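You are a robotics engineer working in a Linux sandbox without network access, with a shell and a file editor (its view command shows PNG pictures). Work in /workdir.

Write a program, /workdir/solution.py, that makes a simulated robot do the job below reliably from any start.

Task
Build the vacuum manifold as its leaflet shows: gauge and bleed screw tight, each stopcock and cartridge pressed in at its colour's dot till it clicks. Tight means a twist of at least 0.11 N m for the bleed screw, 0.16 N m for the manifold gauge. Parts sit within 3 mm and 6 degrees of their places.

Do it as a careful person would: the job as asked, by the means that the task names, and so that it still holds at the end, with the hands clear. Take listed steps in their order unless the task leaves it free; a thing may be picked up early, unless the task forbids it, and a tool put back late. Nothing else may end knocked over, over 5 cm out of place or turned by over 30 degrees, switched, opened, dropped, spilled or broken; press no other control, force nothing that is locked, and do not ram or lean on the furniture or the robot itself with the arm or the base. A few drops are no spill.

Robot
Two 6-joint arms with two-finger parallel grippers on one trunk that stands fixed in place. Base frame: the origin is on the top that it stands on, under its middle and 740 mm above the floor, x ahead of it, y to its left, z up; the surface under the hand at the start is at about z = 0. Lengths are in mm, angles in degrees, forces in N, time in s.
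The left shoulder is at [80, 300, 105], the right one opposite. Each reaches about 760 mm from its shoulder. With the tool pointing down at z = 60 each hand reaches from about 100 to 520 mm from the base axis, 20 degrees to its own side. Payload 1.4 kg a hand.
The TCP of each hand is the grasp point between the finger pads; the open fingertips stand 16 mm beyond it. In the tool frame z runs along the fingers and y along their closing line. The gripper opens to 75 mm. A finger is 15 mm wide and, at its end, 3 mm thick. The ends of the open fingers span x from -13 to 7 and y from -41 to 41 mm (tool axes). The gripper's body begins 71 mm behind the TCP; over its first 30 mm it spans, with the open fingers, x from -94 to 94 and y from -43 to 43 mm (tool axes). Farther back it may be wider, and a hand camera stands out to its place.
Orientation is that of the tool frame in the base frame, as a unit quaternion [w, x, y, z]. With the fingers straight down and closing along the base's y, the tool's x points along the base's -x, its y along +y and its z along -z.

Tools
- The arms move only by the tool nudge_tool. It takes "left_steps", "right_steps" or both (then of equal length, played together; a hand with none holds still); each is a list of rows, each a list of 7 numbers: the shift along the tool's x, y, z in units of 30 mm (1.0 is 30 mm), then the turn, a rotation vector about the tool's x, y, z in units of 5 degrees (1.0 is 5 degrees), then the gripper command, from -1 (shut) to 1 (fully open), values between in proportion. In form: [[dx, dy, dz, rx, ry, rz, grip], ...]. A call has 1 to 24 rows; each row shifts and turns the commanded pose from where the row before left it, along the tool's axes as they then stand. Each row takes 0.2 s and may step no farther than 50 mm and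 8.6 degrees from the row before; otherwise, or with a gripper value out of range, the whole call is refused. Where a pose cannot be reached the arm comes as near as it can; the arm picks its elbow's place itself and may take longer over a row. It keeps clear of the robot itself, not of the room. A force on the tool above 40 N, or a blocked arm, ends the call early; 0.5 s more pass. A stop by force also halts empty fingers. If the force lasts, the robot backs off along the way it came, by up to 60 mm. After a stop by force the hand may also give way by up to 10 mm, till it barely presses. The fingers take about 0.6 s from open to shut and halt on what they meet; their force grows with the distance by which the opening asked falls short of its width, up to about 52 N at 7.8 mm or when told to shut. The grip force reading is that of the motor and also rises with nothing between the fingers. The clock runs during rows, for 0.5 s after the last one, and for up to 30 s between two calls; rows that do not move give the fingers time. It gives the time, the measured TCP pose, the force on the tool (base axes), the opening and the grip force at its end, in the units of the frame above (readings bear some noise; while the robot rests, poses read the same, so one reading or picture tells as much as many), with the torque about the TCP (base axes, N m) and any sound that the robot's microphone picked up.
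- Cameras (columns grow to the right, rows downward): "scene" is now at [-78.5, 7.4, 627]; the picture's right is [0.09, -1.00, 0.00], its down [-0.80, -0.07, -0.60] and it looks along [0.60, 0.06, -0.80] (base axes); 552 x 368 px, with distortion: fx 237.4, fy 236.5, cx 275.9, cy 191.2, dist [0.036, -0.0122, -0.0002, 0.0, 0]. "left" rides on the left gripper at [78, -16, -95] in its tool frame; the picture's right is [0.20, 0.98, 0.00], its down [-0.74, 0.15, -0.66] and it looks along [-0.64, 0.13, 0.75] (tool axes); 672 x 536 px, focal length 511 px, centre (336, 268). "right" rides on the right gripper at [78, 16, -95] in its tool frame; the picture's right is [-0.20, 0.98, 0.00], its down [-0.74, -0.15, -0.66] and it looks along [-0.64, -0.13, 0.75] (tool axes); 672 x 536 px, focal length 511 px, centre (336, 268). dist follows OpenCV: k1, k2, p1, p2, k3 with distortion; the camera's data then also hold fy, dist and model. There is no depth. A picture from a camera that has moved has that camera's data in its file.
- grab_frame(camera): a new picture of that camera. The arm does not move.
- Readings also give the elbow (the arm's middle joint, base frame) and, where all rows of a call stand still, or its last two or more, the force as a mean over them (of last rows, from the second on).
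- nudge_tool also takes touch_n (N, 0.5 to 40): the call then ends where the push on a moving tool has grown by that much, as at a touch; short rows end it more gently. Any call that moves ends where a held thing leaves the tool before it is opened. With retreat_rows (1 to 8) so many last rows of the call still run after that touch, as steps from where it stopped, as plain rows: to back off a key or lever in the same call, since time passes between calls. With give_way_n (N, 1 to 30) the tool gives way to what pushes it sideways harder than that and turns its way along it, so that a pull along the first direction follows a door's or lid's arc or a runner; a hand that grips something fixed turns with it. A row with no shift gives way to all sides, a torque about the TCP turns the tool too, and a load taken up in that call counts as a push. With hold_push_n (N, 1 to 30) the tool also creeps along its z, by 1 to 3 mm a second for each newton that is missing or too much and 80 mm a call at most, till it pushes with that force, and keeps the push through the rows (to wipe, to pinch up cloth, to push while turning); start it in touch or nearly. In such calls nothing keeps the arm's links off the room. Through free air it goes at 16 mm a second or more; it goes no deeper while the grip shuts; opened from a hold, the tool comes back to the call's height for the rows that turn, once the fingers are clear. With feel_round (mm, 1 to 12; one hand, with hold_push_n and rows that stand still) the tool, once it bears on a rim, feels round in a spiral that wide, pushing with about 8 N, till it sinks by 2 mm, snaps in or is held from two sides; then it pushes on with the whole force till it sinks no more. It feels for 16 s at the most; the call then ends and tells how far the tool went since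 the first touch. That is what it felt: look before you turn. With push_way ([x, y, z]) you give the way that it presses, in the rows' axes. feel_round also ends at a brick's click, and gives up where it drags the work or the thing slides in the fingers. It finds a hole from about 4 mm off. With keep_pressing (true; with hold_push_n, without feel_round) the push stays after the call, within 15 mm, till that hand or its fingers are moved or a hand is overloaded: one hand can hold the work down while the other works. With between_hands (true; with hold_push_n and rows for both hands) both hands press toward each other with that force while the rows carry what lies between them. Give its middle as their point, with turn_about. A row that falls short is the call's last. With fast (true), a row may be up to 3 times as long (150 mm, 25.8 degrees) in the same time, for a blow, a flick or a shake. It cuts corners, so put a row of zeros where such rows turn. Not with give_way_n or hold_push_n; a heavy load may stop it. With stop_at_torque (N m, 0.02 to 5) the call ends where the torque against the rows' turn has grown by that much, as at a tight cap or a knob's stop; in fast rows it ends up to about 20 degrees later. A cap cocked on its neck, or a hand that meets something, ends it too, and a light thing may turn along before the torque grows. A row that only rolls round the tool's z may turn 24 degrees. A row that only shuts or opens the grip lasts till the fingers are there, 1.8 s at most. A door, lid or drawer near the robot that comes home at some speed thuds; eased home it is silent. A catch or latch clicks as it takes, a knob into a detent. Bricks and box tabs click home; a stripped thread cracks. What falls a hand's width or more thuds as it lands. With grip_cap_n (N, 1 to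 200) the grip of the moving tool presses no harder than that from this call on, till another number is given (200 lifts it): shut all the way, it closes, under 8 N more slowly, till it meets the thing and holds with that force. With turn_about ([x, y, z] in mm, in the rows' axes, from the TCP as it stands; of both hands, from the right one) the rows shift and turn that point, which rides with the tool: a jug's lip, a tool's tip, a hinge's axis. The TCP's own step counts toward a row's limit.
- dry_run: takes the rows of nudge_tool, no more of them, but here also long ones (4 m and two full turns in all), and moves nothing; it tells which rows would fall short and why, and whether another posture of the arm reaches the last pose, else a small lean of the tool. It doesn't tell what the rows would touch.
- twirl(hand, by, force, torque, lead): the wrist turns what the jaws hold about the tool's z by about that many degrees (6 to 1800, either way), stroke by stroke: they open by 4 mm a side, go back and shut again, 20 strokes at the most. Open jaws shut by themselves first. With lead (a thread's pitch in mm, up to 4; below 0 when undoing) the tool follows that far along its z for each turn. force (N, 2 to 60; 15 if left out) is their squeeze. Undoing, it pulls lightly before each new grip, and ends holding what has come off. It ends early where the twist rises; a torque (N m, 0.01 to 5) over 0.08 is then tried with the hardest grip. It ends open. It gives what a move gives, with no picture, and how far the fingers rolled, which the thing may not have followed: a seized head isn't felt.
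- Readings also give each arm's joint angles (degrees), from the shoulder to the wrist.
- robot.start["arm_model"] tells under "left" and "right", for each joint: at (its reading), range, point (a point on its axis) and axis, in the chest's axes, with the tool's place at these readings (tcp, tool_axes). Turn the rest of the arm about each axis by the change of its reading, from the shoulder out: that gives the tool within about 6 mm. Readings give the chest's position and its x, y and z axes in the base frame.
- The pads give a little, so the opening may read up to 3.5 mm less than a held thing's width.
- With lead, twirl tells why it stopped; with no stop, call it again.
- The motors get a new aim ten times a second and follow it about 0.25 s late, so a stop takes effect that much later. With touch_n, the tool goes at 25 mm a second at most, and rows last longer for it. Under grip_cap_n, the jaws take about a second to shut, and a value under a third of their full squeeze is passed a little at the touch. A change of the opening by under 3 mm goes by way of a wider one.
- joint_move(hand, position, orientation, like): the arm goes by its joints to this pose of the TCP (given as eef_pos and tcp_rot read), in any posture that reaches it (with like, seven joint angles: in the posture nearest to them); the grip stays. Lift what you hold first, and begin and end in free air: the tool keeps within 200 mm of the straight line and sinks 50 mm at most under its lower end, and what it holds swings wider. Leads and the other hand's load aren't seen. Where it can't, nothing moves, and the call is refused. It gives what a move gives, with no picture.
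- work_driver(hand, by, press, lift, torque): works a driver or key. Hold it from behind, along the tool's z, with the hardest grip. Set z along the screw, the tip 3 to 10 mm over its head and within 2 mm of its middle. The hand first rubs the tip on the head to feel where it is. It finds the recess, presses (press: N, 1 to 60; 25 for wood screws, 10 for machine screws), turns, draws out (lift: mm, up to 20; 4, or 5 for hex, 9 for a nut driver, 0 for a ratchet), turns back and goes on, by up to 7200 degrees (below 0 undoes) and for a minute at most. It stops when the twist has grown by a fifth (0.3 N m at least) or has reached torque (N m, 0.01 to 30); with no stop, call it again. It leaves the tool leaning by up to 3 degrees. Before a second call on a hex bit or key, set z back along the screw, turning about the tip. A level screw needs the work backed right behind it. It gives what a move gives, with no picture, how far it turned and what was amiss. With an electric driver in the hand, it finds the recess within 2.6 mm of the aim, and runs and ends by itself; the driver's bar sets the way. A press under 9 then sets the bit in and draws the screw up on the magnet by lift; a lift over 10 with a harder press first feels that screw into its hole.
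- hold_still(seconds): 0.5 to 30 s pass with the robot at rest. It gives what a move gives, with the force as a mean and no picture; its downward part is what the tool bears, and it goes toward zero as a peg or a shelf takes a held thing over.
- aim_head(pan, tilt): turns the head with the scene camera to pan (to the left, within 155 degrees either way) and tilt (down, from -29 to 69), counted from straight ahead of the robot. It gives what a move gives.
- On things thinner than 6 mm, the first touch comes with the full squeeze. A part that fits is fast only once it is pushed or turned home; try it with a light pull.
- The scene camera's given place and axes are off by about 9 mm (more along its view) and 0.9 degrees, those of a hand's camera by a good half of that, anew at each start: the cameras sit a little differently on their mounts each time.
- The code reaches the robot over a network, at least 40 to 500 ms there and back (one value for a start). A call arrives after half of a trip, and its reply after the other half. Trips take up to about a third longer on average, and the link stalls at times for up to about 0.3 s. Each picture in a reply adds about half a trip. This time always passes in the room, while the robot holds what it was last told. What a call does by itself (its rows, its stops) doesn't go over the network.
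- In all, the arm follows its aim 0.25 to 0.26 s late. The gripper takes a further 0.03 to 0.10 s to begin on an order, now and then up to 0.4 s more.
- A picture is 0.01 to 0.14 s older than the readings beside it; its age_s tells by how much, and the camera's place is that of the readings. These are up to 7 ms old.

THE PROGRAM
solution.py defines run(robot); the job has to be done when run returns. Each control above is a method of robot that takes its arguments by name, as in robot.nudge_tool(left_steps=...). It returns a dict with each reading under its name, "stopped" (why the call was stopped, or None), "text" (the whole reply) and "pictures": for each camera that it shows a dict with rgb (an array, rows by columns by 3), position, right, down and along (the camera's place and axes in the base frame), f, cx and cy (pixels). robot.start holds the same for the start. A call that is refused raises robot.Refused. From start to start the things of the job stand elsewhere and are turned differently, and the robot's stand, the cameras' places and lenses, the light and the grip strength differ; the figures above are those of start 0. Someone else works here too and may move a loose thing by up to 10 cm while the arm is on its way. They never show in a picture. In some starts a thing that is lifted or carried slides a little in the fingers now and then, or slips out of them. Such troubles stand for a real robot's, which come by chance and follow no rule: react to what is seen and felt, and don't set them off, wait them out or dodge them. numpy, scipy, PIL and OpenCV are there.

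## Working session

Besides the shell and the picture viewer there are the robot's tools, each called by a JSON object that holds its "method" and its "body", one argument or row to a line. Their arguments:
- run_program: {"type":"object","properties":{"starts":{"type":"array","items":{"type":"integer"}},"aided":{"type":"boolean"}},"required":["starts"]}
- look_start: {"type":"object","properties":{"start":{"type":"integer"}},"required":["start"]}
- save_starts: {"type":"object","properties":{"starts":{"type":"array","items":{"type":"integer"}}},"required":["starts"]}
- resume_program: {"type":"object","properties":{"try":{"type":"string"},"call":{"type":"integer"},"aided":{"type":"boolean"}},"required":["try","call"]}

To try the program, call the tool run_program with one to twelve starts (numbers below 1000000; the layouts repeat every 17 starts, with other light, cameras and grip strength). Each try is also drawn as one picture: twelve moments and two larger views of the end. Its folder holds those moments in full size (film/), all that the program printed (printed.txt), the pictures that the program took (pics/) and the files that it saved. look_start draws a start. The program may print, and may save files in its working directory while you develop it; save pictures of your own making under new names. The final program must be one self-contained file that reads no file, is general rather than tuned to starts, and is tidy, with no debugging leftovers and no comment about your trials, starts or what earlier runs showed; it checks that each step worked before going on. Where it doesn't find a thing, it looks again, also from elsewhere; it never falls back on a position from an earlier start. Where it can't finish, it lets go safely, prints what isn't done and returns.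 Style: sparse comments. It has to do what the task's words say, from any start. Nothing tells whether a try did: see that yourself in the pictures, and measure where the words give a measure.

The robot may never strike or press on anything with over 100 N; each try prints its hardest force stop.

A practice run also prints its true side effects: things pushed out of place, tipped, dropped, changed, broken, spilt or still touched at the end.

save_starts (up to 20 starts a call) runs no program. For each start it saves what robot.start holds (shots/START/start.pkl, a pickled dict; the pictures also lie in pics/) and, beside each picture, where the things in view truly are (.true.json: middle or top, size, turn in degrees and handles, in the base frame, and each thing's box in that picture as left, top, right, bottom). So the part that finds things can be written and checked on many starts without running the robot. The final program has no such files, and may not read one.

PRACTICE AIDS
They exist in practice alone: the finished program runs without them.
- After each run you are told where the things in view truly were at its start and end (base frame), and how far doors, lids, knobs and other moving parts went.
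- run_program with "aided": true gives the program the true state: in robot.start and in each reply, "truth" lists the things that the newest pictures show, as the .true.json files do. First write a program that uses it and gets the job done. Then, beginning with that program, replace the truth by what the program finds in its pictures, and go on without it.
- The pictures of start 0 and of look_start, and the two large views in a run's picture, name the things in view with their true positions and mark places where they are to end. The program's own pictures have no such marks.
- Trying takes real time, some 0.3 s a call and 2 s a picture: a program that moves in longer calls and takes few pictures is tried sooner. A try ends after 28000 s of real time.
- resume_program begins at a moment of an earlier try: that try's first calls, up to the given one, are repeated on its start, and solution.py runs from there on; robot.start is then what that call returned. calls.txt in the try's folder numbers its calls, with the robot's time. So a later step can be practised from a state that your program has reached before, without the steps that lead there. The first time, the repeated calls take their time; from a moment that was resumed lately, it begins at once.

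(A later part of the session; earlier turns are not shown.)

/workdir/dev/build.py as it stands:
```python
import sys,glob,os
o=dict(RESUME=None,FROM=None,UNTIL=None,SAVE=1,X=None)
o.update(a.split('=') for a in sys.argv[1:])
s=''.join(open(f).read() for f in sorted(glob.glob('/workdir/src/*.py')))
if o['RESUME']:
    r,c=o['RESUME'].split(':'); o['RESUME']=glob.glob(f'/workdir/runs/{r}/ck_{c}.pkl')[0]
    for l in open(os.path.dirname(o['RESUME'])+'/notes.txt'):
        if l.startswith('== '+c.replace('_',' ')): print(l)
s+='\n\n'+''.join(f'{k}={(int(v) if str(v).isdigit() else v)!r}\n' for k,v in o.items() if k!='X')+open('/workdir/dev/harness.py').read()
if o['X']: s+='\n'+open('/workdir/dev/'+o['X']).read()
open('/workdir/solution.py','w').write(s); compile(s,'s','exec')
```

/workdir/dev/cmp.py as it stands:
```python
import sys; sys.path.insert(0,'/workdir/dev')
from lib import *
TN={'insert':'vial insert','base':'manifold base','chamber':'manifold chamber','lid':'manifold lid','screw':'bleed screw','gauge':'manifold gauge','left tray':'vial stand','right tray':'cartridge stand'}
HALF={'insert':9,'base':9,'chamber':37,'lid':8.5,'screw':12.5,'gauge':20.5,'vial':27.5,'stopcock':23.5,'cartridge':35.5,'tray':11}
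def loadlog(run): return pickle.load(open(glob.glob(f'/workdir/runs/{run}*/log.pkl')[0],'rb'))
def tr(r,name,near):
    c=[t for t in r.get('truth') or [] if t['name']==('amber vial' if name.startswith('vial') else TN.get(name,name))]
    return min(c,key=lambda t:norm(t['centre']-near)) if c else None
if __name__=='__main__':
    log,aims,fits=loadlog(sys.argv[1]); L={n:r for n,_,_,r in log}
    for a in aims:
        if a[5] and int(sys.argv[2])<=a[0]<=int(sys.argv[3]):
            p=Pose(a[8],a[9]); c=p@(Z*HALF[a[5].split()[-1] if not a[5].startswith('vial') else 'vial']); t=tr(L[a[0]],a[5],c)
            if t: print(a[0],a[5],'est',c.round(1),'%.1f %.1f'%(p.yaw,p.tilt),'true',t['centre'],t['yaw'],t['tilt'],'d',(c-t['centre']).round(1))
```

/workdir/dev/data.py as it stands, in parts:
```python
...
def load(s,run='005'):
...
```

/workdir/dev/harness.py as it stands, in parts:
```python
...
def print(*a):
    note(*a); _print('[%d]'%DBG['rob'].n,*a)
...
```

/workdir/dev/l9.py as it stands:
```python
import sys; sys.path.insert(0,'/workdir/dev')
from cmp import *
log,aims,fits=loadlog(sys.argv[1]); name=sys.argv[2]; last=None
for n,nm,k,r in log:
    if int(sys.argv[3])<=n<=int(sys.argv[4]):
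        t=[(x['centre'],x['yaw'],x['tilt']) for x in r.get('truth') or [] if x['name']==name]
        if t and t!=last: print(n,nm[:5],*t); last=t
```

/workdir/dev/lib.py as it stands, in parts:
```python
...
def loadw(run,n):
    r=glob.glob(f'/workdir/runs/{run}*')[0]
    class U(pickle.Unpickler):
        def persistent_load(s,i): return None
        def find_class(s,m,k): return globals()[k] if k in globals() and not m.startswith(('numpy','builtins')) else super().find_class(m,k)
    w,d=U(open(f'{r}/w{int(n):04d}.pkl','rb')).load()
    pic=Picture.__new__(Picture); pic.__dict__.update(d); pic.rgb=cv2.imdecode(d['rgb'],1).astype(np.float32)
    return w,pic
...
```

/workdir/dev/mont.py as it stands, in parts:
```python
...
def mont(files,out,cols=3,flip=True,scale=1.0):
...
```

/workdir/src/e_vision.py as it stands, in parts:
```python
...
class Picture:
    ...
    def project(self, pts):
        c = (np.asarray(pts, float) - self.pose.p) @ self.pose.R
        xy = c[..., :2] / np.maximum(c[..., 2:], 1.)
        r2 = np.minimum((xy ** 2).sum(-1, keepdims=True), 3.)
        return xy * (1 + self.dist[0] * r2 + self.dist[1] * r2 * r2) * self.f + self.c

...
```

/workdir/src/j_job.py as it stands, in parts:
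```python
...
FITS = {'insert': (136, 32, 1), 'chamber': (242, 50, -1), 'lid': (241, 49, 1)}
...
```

{"method": "run_program", "body": {
  "starts": [0,3,7,10,12,13,14],
  "aided": true
}}

```text
start 0: the program ran to its end; ended at 389 s after 194 calls; force stops 0; side effects: none; picture: runs/018_start0/film.png
truly, at the start (base frame, mm): manifold base middle [305.0, -50.0, 9.0], turned -85.0 degrees; vial insert middle [210.0, -82.0, 9.0], turned -96.0 degrees; amber vial middle [286.0, 241.0, 32.0], turned -87.0 degrees; amber vial middle [289.0, 189.0, 32.0], turned -87.0 degrees; amber vial middle [334.0, 244.0, 32.0], turned -87.0 degrees; amber vial middle [336.0, 192.0, 32.0], turned -87.0 degrees; manifold chamber middle [515.0, 83.0, 37.0], turned -86.0 degrees; manifold lid middle [428.0, 7.0, 9.0], turned -89.0 degrees; bleed screw middle [222.0, 238.0, 26.0], turned -87.0 degrees; manifold gauge middle [225.0, 186.0, 33.0], turned -87.0 degrees; red stopcock middle [375.0, -288.0, 31.0], turned -114.0 degrees; yellow stopcock middle [295.0, -251.0, 31.0], turned -114.0 degrees; green stopcock middle [415.0, -306.0, 31.0], turned -114.0 degrees; blue stopcock middle [335.0, -270.0, 31.0], turned -114.0 degrees; red cartridge middle [319.0, -315.0, 40.0], turned -114.0 degrees; yellow cartridge middle [399.0, -351.0, 40.0], turned -114.0 degrees
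truly, at the end (base frame, mm): manifold base middle [305.0, -50.0, 9.0], turned -85.0 degrees; vial insert middle [210.0, -82.0, 9.0], turned -96.0 degrees; amber vial middle [277.0, 238.0, 50.0], turned -89.0 degrees; amber vial middle [317.0, 19.0, 46.0], turned -116.0 degrees; amber vial middle [334.0, 244.0, 32.0], turned -87.0 degrees; amber vial middle [336.0, 192.0, 32.0], turned -87.0 degrees; manifold chamber middle [510.0, 77.0, 37.0], turned -87.0 degrees; manifold lid middle [428.0, 7.0, 9.0], turned -89.0 degrees; bleed screw middle [277.0, 184.0, 35.0], turned -82.0 degrees; manifold gauge middle [83.0, -50.0, 21.0], turned 54.0 degrees; red stopcock middle [314.0, -7.0, 27.0], turned 124.0 degrees; yellow stopcock middle [295.0, -251.0, 31.0], turned -114.0 degrees; green stopcock middle [415.0, -306.0, 31.0], turned -114.0 degrees; blue stopcock middle [335.0, -270.0, 31.0], turned -114.0 degrees; red cartridge middle [319.0, -315.0, 40.0], turned -114.0 degrees; yellow cartridge middle [399.0, -351.0, 40.0], turned -114.0 degrees
[53] vial 1 from [318.  21.  53.] 8/11 ([317.0, 19.0, 46.0], -116.0, 0) 
[77] screw from [276. 187.  91.] 5/18 ([277.0, 184.0, 35.0], -82.0, 0) 
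[103] gauge from [249. 130.  76.] 4/18 ([83.0, -50.0, 21.0], 54.0, 90) 
[119] red stopcock from [356. -28. 102.] 10/14 ([314.0, -7.0, 27.0], 124.0, 105) heard: thud
[143] blue cartridge from [ 367. -306.   48.] 2/12 None 
[159] vial 2 from [277. 238.  35.] 2/14 ([277.0, 238.0, 50.0], -89.0, 0) 
[186] chamber from [508.  78.  14.] 1/12 ([510.0, 77.0, 37.0], -87.0, 0)

start 3: the program ran to its end; ended at 370 s after 207 calls; force stops 0; side effects: none; picture: runs/018_start3/film.png
truly, at the start (base frame, mm): manifold base middle [297.0, 13.0, 9.0], turned -89.0 degrees; vial insert middle [170.0, -12.0, 9.0], turned -85.0 degrees; amber vial middle [330.0, 324.0, 32.0], turned -63.0 degrees; amber vial middle [354.0, 277.0, 32.0], turned -63.0 degrees; amber vial middle [373.0, 345.0, 32.0], turned -63.0 degrees; amber vial middle [397.0, 299.0, 32.0], turned -63.0 degrees; manifold chamber middle [504.0, 15.0, 37.0], turned -87.0 degrees; manifold lid middle [405.0, 11.0, 9.0], turned -98.0 degrees; bleed screw middle [273.0, 295.0, 26.0], turned -63.0 degrees; manifold gauge middle [297.0, 248.0, 33.0], turned -63.0 degrees; red stopcock middle [317.0, -232.0, 31.0], turned -75.0 degrees; yellow stopcock middle [232.0, -255.0, 31.0], turned -75.0 degrees; green stopcock middle [359.0, -221.0, 31.0], turned -75.0 degrees; blue stopcock middle [274.0, -244.0, 31.0], turned -75.0 degrees; red cartridge middle [291.0, -289.0, 40.0], turned -75.0 degrees; yellow cartridge middle [376.0, -266.0, 40.0], turned -75.0 degrees
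truly, at the end (base frame, mm): manifold base middle [297.0, 13.0, 9.0], turned -89.0 degrees; vial insert middle [170.0, -12.0, 9.0], turned -85.0 degrees; amber vial middle [263.0, 59.0, 23.0], turned -88.0 degrees; amber vial middle [412.0, 209.0, 9.0], turned -113.0 degrees; amber vial middle [373.0, 345.0, 32.0], turned -63.0 degrees; amber vial middle [397.0, 299.0, 32.0], turned -63.0 degrees; manifold chamber middle [504.0, 15.0, 37.0], turned -87.0 degrees; manifold lid middle [327.0, 17.0, 24.0], turned -91.0 degrees; bleed screw middle [170.0, 416.0, 11.0], turned 164.0 degrees; manifold gauge middle [331.0, 183.0, 21.0], turned -74.0 degrees; red stopcock middle [246.0, -221.0, 13.0], turned -76.0 degrees; yellow stopcock middle [232.0, -255.0, 31.0], turned -75.0 degrees; green stopcock middle [359.0, -221.0, 31.0], turned -75.0 degrees; blue stopcock middle [274.0, -244.0, 31.0], turned -75.0 degrees; red cartridge middle [291.0, -289.0, 40.0], turned -75.0 degrees; yellow cartridge middle [331.0, -143.0, 9.0], turned 74.0 degrees
[56] vial 1 from [366. 175.  45.] 6/15 ([412.0, 209.0, 9.0], -113.0, 90) 
[80] screw from [271. 321.  47.] 2/18 ([170.0, 416.0, 11.0], 164.0, 90) 
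[101] gauge from [331. 183.  70.] 4/15 ([331.0, 183.0, 21.0], -74.0, 0) 
[125] red stopcock from [ 336. -197.   61.] 3/17 ([246.0, -221.0, 13.0], -76.0, 90) 
[149] yellow cartridge from [ 363. -200.   92.] 5/14 ([331.0, -143.0, 9.0], 74.0, 88) 
[173] vial 2 from [307.  63.  57.] 13/16 ([263.0, 59.0, 23.0], -88.0, 107) 
[199] lid from [320.  16.  94.] 5/8 ([327.0, 17.0, 24.0], -91.0, 17)

start 7: the program ran to its end; ended at 393 s after 209 calls; force stops 0; side effects: none; picture: runs/018_start7/film.png
truly, at the start (base frame, mm): manifold base middle [314.0, -4.0, 9.0], turned -91.0 degrees; vial insert middle [189.0, 33.0, 9.0], turned -81.0 degrees; amber vial middle [385.0, 273.0, 32.0], turned -104.0 degrees; amber vial middle [372.0, 223.0, 32.0], turned -104.0 degrees; amber vial middle [431.0, 261.0, 32.0], turned -104.0 degrees; amber vial middle [418.0, 211.0, 32.0], turned -104.0 degrees; manifold chamber middle [506.0, 3.0, 37.0], turned -80.0 degrees; manifold lid middle [412.0, -8.0, 9.0], turned -91.0 degrees; bleed screw middle [323.0, 289.0, 26.0], turned -104.0 degrees; manifold gauge middle [310.0, 239.0, 33.0], turned -104.0 degrees; red stopcock middle [292.0, -275.0, 31.0], turned -55.0 degrees; yellow stopcock middle [220.0, -326.0, 31.0], turned -55.0 degrees; green stopcock middle [328.0, -249.0, 31.0], turned -55.0 degrees; blue stopcock middle [256.0, -300.0, 31.0], turned -55.0 degrees; red cartridge middle [287.0, -337.0, 40.0], turned -55.0 degrees; yellow cartridge middle [359.0, -286.0, 40.0], turned -55.0 degrees
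truly, at the end (base frame, mm): manifold base middle [315.0, -4.0, 9.0], turned -91.0 degrees; vial insert middle [224.0, 36.0, 9.0], turned -82.0 degrees; amber vial middle [371.0, 16.0, 9.0], turned -177.0 degrees; amber vial middle [320.0, 8.0, 39.0], turned -130.0 degrees; amber vial middle [431.0, 261.0, 32.0], turned -104.0 degrees; amber vial middle [418.0, 211.0, 32.0], turned -104.0 degrees; manifold chamber middle [506.0, 3.0, 37.0], turned -80.0 degrees; manifold lid middle [412.0, -8.0, 9.0], turned -91.0 degrees; bleed screw middle [252.0, 209.0, 11.0], turned -47.0 degrees; manifold gauge middle [367.0, 94.0, 20.0], turned -124.0 degrees; red stopcock middle [292.0, -275.0, 31.0], turned -55.0 degrees; yellow stopcock middle [220.0, -326.0, 31.0], turned -55.0 degrees; green stopcock middle [373.0, -176.0, 6.0], turned 146.0 degrees; blue stopcock middle [256.0, -300.0, 31.0], turned -55.0 degrees; red cartridge middle [287.0, -337.0, 40.0], turned -55.0 degrees; yellow cartridge middle [354.0, -293.0, 44.0], turned -61.0 degrees
[53] vial 1 from [320.   8.  47.] 9/10 ([319.0, 8.0, 39.0], -130.0, 0) 
[77] screw from [366. 212.  80.] 6/20 ([365.0, 210.0, 35.0], -134.0, 0) 
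[101] gauge from [361.  96.  94.] 7/15 ([367.0, 94.0, 21.0], -125.0, 23) 
[128] green stopcock from [ 338. -216.   55.] 3/16 ([373.0, -176.0, 6.0], 146.0, 90) 
[152] yellow cartridge from [ 363. -277.   42.] 1/13 ([354.0, -293.0, 44.0], -61.0, 27) 
[177] vial 2 from [348.  66.  55.] 9/13 ([371.0, 16.0, 9.0], -177.0, 90) 
[201] insert from [233.  39.  34.] 3/8 ([224.0, 36.0, 9.0], -82.0, 0)

start 10: the program ran to its end; ended at 389 s after 202 calls; force stops 0; side effects: vm bleed on the floor; picture: runs/018_start10/film.png
truly, at the start (base frame, mm): manifold base middle [253.0, 30.0, 9.0], turned -88.0 degrees; vial insert middle [139.0, -48.0, 9.0], turned -80.0 degrees; amber vial middle [275.0, 324.0, 32.0], turned -53.0 degrees; amber vial middle [306.0, 283.0, 32.0], turned -53.0 degrees; amber vial middle [313.0, 353.0, 32.0], turned -53.0 degrees; amber vial middle [344.0, 312.0, 32.0], turned -53.0 degrees; manifold chamber middle [459.0, -77.0, 37.0], turned -90.0 degrees; manifold lid middle [361.0, 33.0, 9.0], turned -92.0 degrees; bleed screw middle [224.0, 285.0, 26.0], turned -53.0 degrees; manifold gauge middle [256.0, 244.0, 33.0], turned -53.0 degrees; red stopcock middle [312.0, -174.0, 31.0], turned -105.0 degrees; yellow stopcock middle [227.0, -151.0, 31.0], turned -105.0 degrees; green stopcock middle [354.0, -185.0, 31.0], turned -105.0 degrees; blue stopcock middle [269.0, -162.0, 31.0], turned -105.0 degrees; red cartridge middle [261.0, -210.0, 40.0], turned -105.0 degrees; yellow cartridge middle [347.0, -232.0, 40.0], turned -105.0 degrees
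truly, at the end (base frame, mm): manifold base middle [253.0, 30.0, 9.0], turned -88.0 degrees; vial insert middle [139.0, -48.0, 9.0], turned -80.0 degrees; amber vial middle [284.0, 285.0, 50.0], turned -68.0 degrees; amber vial middle [344.0, 125.0, 9.0], turned -67.0 degrees; amber vial middle [313.0, 353.0, 32.0], turned -53.0 degrees; amber vial middle [344.0, 312.0, 32.0], turned -53.0 degrees; manifold chamber middle [459.0, -77.0, 37.0], turned -90.0 degrees; manifold lid middle [276.0, 17.0, 25.0], turned -90.0 degrees; manifold gauge middle [278.0, 190.0, 16.0], turned -94.0 degrees; red stopcock middle [312.0, -174.0, 31.0], turned -105.0 degrees; yellow stopcock middle [227.0, -151.0, 31.0], turned -105.0 degrees; green stopcock middle [354.0, -185.0, 31.0], turned -105.0 degrees; blue stopcock middle [246.0, -123.0, 13.0], turned -108.0 degrees; red cartridge middle [261.0, -210.0, 40.0], turned -105.0 degrees; yellow cartridge middle [347.0, -232.0, 40.0], turned -105.0 degrees; green cartridge middle [295.0, -135.0, 9.0], turned 85.0 degrees
[50] vial 1 from [297. 119.  46.] 7/11 ([321.0, 122.0, 19.0], -85.0, 64) 
[75] screw from [252. 232.  86.] 5/16 ([250.0, 230.0, 66.0], -52.0, 0) 
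[96] gauge from [277. 199.  58.] 3/14 ([278.0, 190.0, 16.0], -94.0, 50) 
[120] blue stopcock from [ 282. -126.   60.] 3/11 ([247.0, -122.0, 13.0], -105.0, 90) 
[144] green cartridge from [ 261. -115.  105.] 6/14 ([295.0, -135.0, 9.0], 85.0, 87) heard: thud
[168] vial 2 from [284. 283.  42.] 4/18 ([284.0, 285.0, 50.0], -68.0, 0) 
[194] lid from [272.  15. 106.] 6/8 ([276.0, 17.0, 25.0], -90.0, 14) heard: thud

start 12: the program ran to its end; ended at 360 s after 207 calls; force stops 0; side effects: none; picture: runs/018_start12/film.png
truly, at the start (base frame, mm): manifold base middle [297.0, -34.0, 9.0], turned -90.0 degrees; vial insert middle [191.0, 19.0, 9.0], turned -106.0 degrees; amber vial middle [410.0, 227.0, 32.0], turned -118.0 degrees; amber vial middle [386.0, 181.0, 32.0], turned -118.0 degrees; amber vial middle [452.0, 205.0, 32.0], turned -118.0 degrees; amber vial middle [428.0, 159.0, 32.0], turned -118.0 degrees; manifold chamber middle [515.0, -19.0, 37.0], turned -82.0 degrees; manifold lid middle [412.0, -13.0, 9.0], turned -96.0 degrees; bleed screw middle [353.0, 257.0, 26.0], turned -118.0 degrees; manifold gauge middle [329.0, 211.0, 33.0], turned -118.0 degrees; red stopcock middle [342.0, -275.0, 31.0], turned -102.0 degrees; yellow stopcock middle [256.0, -256.0, 31.0], turned -102.0 degrees; green stopcock middle [385.0, -284.0, 31.0], turned -102.0 degrees; blue stopcock middle [299.0, -266.0, 31.0], turned -102.0 degrees; red cartridge middle [293.0, -313.0, 40.0], turned -102.0 degrees; yellow cartridge middle [379.0, -332.0, 40.0], turned -102.0 degrees
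truly, at the end (base frame, mm): manifold base middle [297.0, -34.0, 9.0], turned -90.0 degrees; vial insert middle [199.0, 18.0, 9.0], turned -105.0 degrees; amber vial middle [304.0, -45.0, 39.0], turned -161.0 degrees; amber vial middle [287.0, -7.0, 25.0], turned -109.0 degrees; amber vial middle [452.0, 205.0, 32.0], turned -118.0 degrees; amber vial middle [428.0, 159.0, 32.0], turned -118.0 degrees; manifold chamber middle [515.0, -19.0, 37.0], turned -82.0 degrees; manifold lid middle [412.0, -13.0, 9.0], turned -96.0 degrees; bleed screw middle [384.0, 287.0, 9.0], turned 48.0 degrees; manifold gauge middle [338.0, 187.0, 43.0], turned -122.0 degrees; red stopcock middle [342.0, -275.0, 31.0], turned -102.0 degrees; yellow stopcock middle [222.0, -263.0, 6.0], turned -160.0 degrees; green stopcock middle [385.0, -284.0, 31.0], turned -102.0 degrees; blue stopcock middle [299.0, -266.0, 31.0], turned -99.0 degrees; red cartridge middle [434.0, -165.0, 9.0], turned 27.0 degrees; yellow cartridge middle [379.0, -332.0, 40.0], turned -102.0 degrees
[53] vial 1 from [316.  -5.  48.] 8/10 ([287.0, -7.0, 25.0], -109.0, 77) 
[77] screw from [358. 277.  51.] 2/21 ([384.0, 287.0, 9.0], 48.0, 56) 
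[103] gauge from [341. 188.  46.] 2/15 ([338.0, 187.0, 43.0], -122.0, 0) 
[129] yellow stopcock from [ 263. -248.   42.] 1/14 ([222.0, -263.0, 6.0], -160.0, 90) 
[150] red cartridge from [ 328. -268.   81.] 4/14 ([434.0, -165.0, 9.0], 27.0, 87) 
[174] vial 2 from [300. -21.  59.] 11/13 ([304.0, -45.0, 39.0], -161.0, 0) 
[199] insert from [200.  19.  26.] 1/8 ([199.0, 18.0, 9.0], -105.0, 0)

start 13: the program ran to its end; ended at 340 s after 182 calls; force stops 0; side effects: none; picture: runs/018_start13/film.png
truly, at the start (base frame, mm): manifold base middle [260.0, 33.0, 9.0], turned -85.0 degrees; vial insert middle [168.0, 56.0, 9.0], turned -87.0 degrees; amber vial middle [330.0, 267.0, 32.0], turned -96.0 degrees; amber vial middle [325.0, 215.0, 32.0], turned -96.0 degrees; amber vial middle [378.0, 262.0, 32.0], turned -96.0 degrees; amber vial middle [373.0, 210.0, 32.0], turned -96.0 degrees; manifold chamber middle [473.0, 59.0, 37.0], turned -94.0 degrees; manifold lid middle [369.0, 35.0, 9.0], turned -91.0 degrees; bleed screw middle [267.0, 273.0, 26.0], turned -96.0 degrees; manifold gauge middle [261.0, 221.0, 33.0], turned -96.0 degrees; red stopcock middle [267.0, -205.0, 31.0], turned -129.0 degrees; yellow stopcock middle [199.0, -149.0, 31.0], turned -129.0 degrees; green stopcock middle [301.0, -232.0, 31.0], turned -129.0 degrees; blue stopcock middle [233.0, -177.0, 31.0], turned -129.0 degrees; red cartridge middle [206.0, -217.0, 40.0], turned -129.0 degrees; yellow cartridge middle [274.0, -272.0, 40.0], turned -129.0 degrees
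truly, at the end (base frame, mm): manifold base middle [260.0, 33.0, 9.0], turned -85.0 degrees; vial insert middle [168.0, 56.0, 9.0], turned -87.0 degrees; amber vial middle [330.0, 267.0, 32.0], turned -96.0 degrees; amber vial middle [315.0, 111.0, 28.0], turned -121.0 degrees; amber vial middle [378.0, 262.0, 32.0], turned -96.0 degrees; amber vial middle [373.0, 210.0, 32.0], turned -96.0 degrees; manifold chamber middle [473.0, 59.0, 37.0], turned -94.0 degrees; manifold lid middle [257.0, 38.0, 27.0], turned -86.0 degrees; bleed screw middle [301.0, 180.0, 13.0], turned 51.0 degrees; manifold gauge middle [311.0, 147.0, 21.0], turned -94.0 degrees; red stopcock middle [267.0, -205.0, 31.0], turned -129.0 degrees; yellow stopcock middle [199.0, -149.0, 31.0], turned -129.0 degrees; green stopcock middle [303.0, -160.0, 6.0], turned -44.0 degrees; blue stopcock middle [233.0, -177.0, 31.0], turned -129.0 degrees; red cartridge middle [206.0, -217.0, 40.0], turned -129.0 degrees; yellow cartridge middle [285.0, -257.0, 64.0], turned -125.0 degrees
[56] vial 1 from [316. 115.  44.] 5/10 ([315.0, 111.0, 28.0], -121.0, 0) 
[81] screw from [302. 135. 109.] 11/20 ([300.0, 178.0, 13.0], 51.0, 180) heard: thud
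[100] gauge trouble the gauge slipped out of the left hand
[120] green stopcock from [ 331. -131.   79.] 5/13 ([303.0, -160.0, 6.0], -44.0, 90) 
[145] yellow cartridge from [ 290. -253.   51.] 2/15 ([285.0, -257.0, 64.0], -125.0, 0) 
[157] vial 2 trouble the vial 2 is not where it was
[177] lid from [258.  41. 107.] 8/9 ([257.0, 38.0, 27.0], -86.0, 0)

start 14: the program ran to its end; ended at 326 s after 172 calls; force stops 0; side effects: none; picture: runs/018_start14/film.png
truly, at the start (base frame, mm): manifold base middle [303.0, -18.0, 9.0], turned -89.0 degrees; vial insert middle [192.0, -106.0, 9.0], turned -88.0 degrees; amber vial middle [277.0, 264.0, 32.0], turned -56.0 degrees; amber vial middle [306.0, 221.0, 32.0], turned -56.0 degrees; amber vial middle [317.0, 291.0, 32.0], turned -56.0 degrees; amber vial middle [346.0, 247.0, 32.0], turned -56.0 degrees; manifold chamber middle [510.0, 6.0, 37.0], turned -88.0 degrees; manifold lid middle [427.0, -51.0, 9.0], turned -90.0 degrees; bleed screw middle [224.0, 228.0, 26.0], turned -56.0 degrees; manifold gauge middle [253.0, 185.0, 33.0], turned -56.0 degrees; red stopcock middle [350.0, -273.0, 31.0], turned -102.0 degrees; yellow stopcock middle [264.0, -254.0, 31.0], turned -102.0 degrees; green stopcock middle [393.0, -282.0, 31.0], turned -102.0 degrees; blue stopcock middle [307.0, -263.0, 31.0], turned -102.0 degrees; red cartridge middle [301.0, -311.0, 40.0], turned -102.0 degrees; yellow cartridge middle [387.0, -330.0, 40.0], turned -102.0 degrees
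truly, at the end (base frame, mm): manifold base middle [303.0, -18.0, 9.0], turned -89.0 degrees; vial insert middle [192.0, -106.0, 9.0], turned -88.0 degrees; amber vial middle [306.0, 220.0, 32.0], turned -67.0 degrees; amber vial middle [364.0, -10.0, 15.0], turned 73.0 degrees; amber vial middle [317.0, 291.0, 32.0], turned -56.0 degrees; amber vial middle [346.0, 247.0, 32.0], turned -56.0 degrees; manifold chamber middle [510.0, 6.0, 37.0], turned -88.0 degrees; manifold lid middle [427.0, -51.0, 9.0], turned -90.0 degrees; bleed screw middle [222.0, 241.0, 35.0], turned -54.0 degrees; manifold gauge middle [192.0, 42.0, 16.0], turned -85.0 degrees; red stopcock middle [350.0, -273.0, 31.0], turned -102.0 degrees; yellow stopcock middle [357.0, -97.0, 10.0], turned 74.0 degrees; green stopcock middle [393.0, -282.0, 31.0], turned -102.0 degrees; blue stopcock middle [307.0, -263.0, 31.0], turned -102.0 degrees; red cartridge middle [301.0, -311.0, 40.0], turned -102.0 degrees; yellow cartridge middle [387.0, -330.0, 40.0], turned -102.0 degrees
[53] vial 1 from [324.  19.  55.] 9/12 ([364.0, -10.0, 15.0], 73.0, 105) 
[77] screw from [222. 240.  39.] 2/17 ([222.0, 241.0, 35.0], -54.0, 0) 
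[99] gauge from [317.  37. 115.] 9/18 ([192.0, 42.0, 16.0], -85.0, 50) heard: thud
[123] yellow stopcock from [ 326. -111.  107.] 8/15 ([357.0, -97.0, 10.0], 74.0, 103) 
[147] green cartridge from [ 282. -265.   64.] 3/13 None 
[163] vial 2 from [308. 223.  48.] 3/13 ([306.0, 220.0, 32.0], -67.0, 0) 
[172] lid trouble no grasp for the lid
```

```bash
cd /workdir; grep -A14 "screw from" runs/018_start13/notes.txt | cut -c1-200; python dev/l9.py 018_start13 'manifold gauge' 85 104; python dev/l9.py 017_start15 'manifold lid' 210 220; python - <<'E'
import pickle,numpy as np
np.set_printoptions(precision=0,suppress=True)
for r,a,b in (('018_start13',95,100),('017_start15',213,217)):
    log,A,F=pickle.load(open(f'runs/{r}/log.pkl','rb'))
    for n,name,k,rep in log:
        if a<=n<=b: print(n,name,len(k.get('left_steps',[])),rep['t'],rep['left_eef_pos'],rep['left_gripper_width'],rep['left_gripper_force'],rep.get('stopped'))
E
cat dev/mont.py dev/d.py
```

```text
  [81] screw from [302. 135. 109.] 11/20 ([300.0, 178.0, 13.0], 51.0, 180) heard: thud
  [87] pic 87 base 0.57 n49 s1 BAD
  [90] plan left cost 18 [-0.  -5.6 39.5] [ 0.   0.3 -0.9]
  [93] pic 93 chamber 0.47 n111 s0 BAD
  [96] before grip [-0.6  0.4 -0.7 -0.3  0.2  0. ]
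  [99] in hand [ 0.  -0.7 -0.5 -1.5 -0.2 -0.1] 41.1
  [100] <nudge_tool> stopped in row 5 (left hand): the held thing left the tool; the commanded pose is now the measured one
  [100] gauge trouble the gauge slipped out of the left hand
  [104] plan right cost 25 [ 0.8 -5.5 45.5] [-0.   0.3 -0.9]
  [111] before grip [ 1.1 -0.   0.1 -0.  -0.4  0.1]
  [114] in hand [ 0.1 -0.1  0.4 -0.9 -0.8  0.2] 12.6
  [120] green stopcock from [ 331. -131.   79.] 5/13 ([303.0, -160.0, 6.0], -44.0, 90) 
  [129] plan right cost 18 [ 2.8 -4.8 56.5] [-0.2  0.3 -0.9]
  [136] before grip [ 0.5 -0.  -1.4 -0.5 -0.2  0.2]
  [139] in hand [-0.   0.4 -1.5 -2.7 -1.2  0.2] 17.7
85 nudge ([261.0, 221.0, 33.0], -96.0, 0)
97 nudge ([262.0, 223.0, 34.0], -96.0, 1)
98 nudge ([260.0, 223.0, 55.0], -96.0, 1)
100 nudge ([327.0, 146.0, 28.0], -88.0, 124)
210 grab_ ([354.0, 21.0, 9.0], -89.0, 0)
215 nudge ([352.0, 22.0, 31.0], -90.0, 0)
217 nudge ([359.0, 21.0, 9.0], -88.0, 0)
import sys,cv2,numpy as np,os
def mont(files,out,cols=3,flip=True,scale=1.0):
    ims=[]
    for f in files:
        a=cv2.imread(f) if isinstance(f,str) else f
        if flip: a=a[::-1,::-1].copy()
        if scale!=1: a=cv2.resize(a,None,fx=scale,fy=scale,interpolation=cv2.INTER_AREA if scale<1 else cv2.INTER_CUBIC)
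        if isinstance(f,str): cv2.putText(a,os.path.basename(f)[:-4],(5,18),0,0.55,(0,255,255),1,cv2.LINE_AA)
        ims.append(a)
    h=max(a.shape[0] for a in ims);w=max(a.shape[1] for a in ims)
    ims=[cv2.copyMakeBorder(a,0,h-a.shape[0],0,w-a.shape[1],0) for a in ims]
    while len(ims)%cols: ims.append(np.zeros_like(ims[0]))
    cv2.imwrite(out,np.vstack([np.hstack(ims[i:i+cols]) for i in range(0,len(ims),cols)]))
if __name__=='__main__':
    mont(sys.argv[4:],sys.argv[1],int(sys.argv[2]),True,float(sys.argv[3]))
import sys,glob; sys.path.insert(0,'/workdir/dev')
from mont import *
ims=[]; r=None
for a in sys.argv[1:]:
    if '_' in a: r=glob.glob(f'/workdir/runs/{a}')[0]; continue
    fs=sorted(glob.glob(r+'/d*.jpg')); ims.append(cv2.imread(min(fs,key=lambda f:abs(int(f[-8:-4])-int(a)))))
n=len(ims)
mont(ims,'/workdir/v/a.png',min(n,3) if n!=4 else 2,False,{1:.9,2:.65,4:.6}.get(n,.42))Traceback (most recent call last):
  File "<stdin>", line 6, in <module>
KeyError: 't'
```

```bash
cd /workdir; cat > dev/n1.py <<'E'
import sys; sys.path.insert(0,'/workdir/dev')
from lib import *
def drops():
    for r in sorted(glob.glob('/workdir/runs/018_*')):
        for d in pickle.load(open(r+'/drops.pkl','rb')): d['run']=r.split('/')[-1]; yield d
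if __name__=='__main__':
  ims=[]
  for d in drops():
    if not d['truth'] or not d['views'] or d['name'] in FITS: continue
    try: w,pic=loadw(d['run'],d['views'][-1])
    except Exception as e: print(e); continue
    uv=pic.project(np.array(d['truth']['centre'],float)); a=cv2.getRectSubPix(pic.rgb,(190,190),tuple(uv))[::-1,::-1,::-1]
    a=(255*(a/255)**.8).astype(np.uint8).copy(); cv2.putText(a,'%s %s t%d'%(d['run'][9:],d['name'][:9],d['truth']['tilt']),(2,12),0,.45,(0,255,255))
    ims.append((d['name'].split()[-1] if 'vial' not in d['name'] else 'vial',a))
  ims.sort(key=lambda p:p[0]); mont([a for _,a in ims],'v/a.png',8,False)
E
python dev/n1.py
```

```text
(no output)
```

View /workdir/v/a.png

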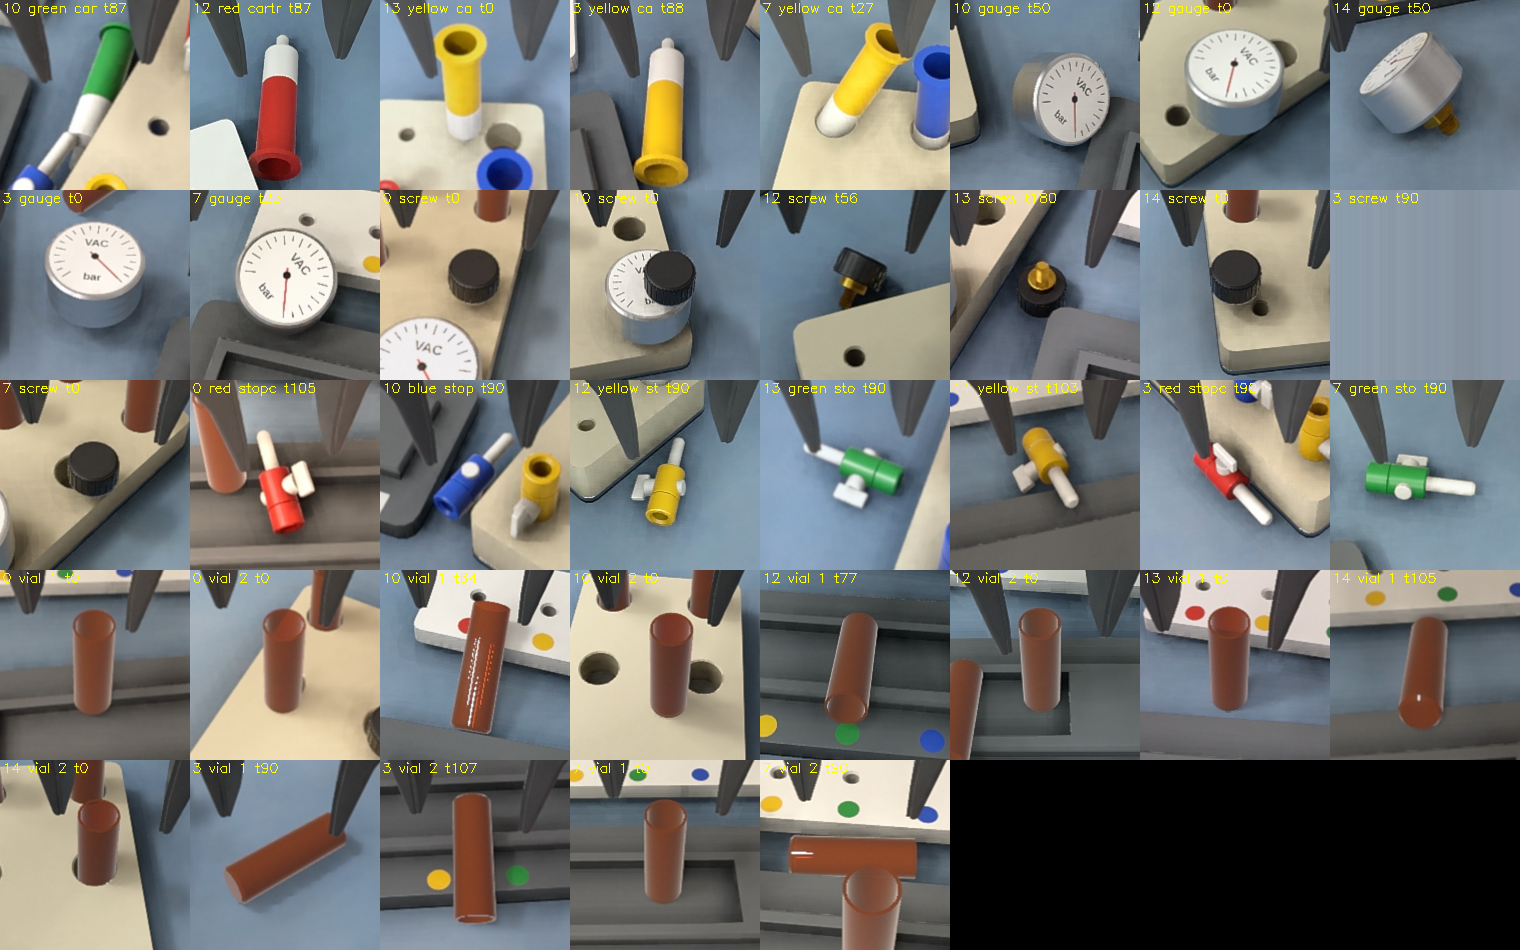

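```bash
cd /workdir; rm -rf runs/011_* runs/012_* runs/013_* runs/014_*; python dev/build.py
```

```text
(no output)
```

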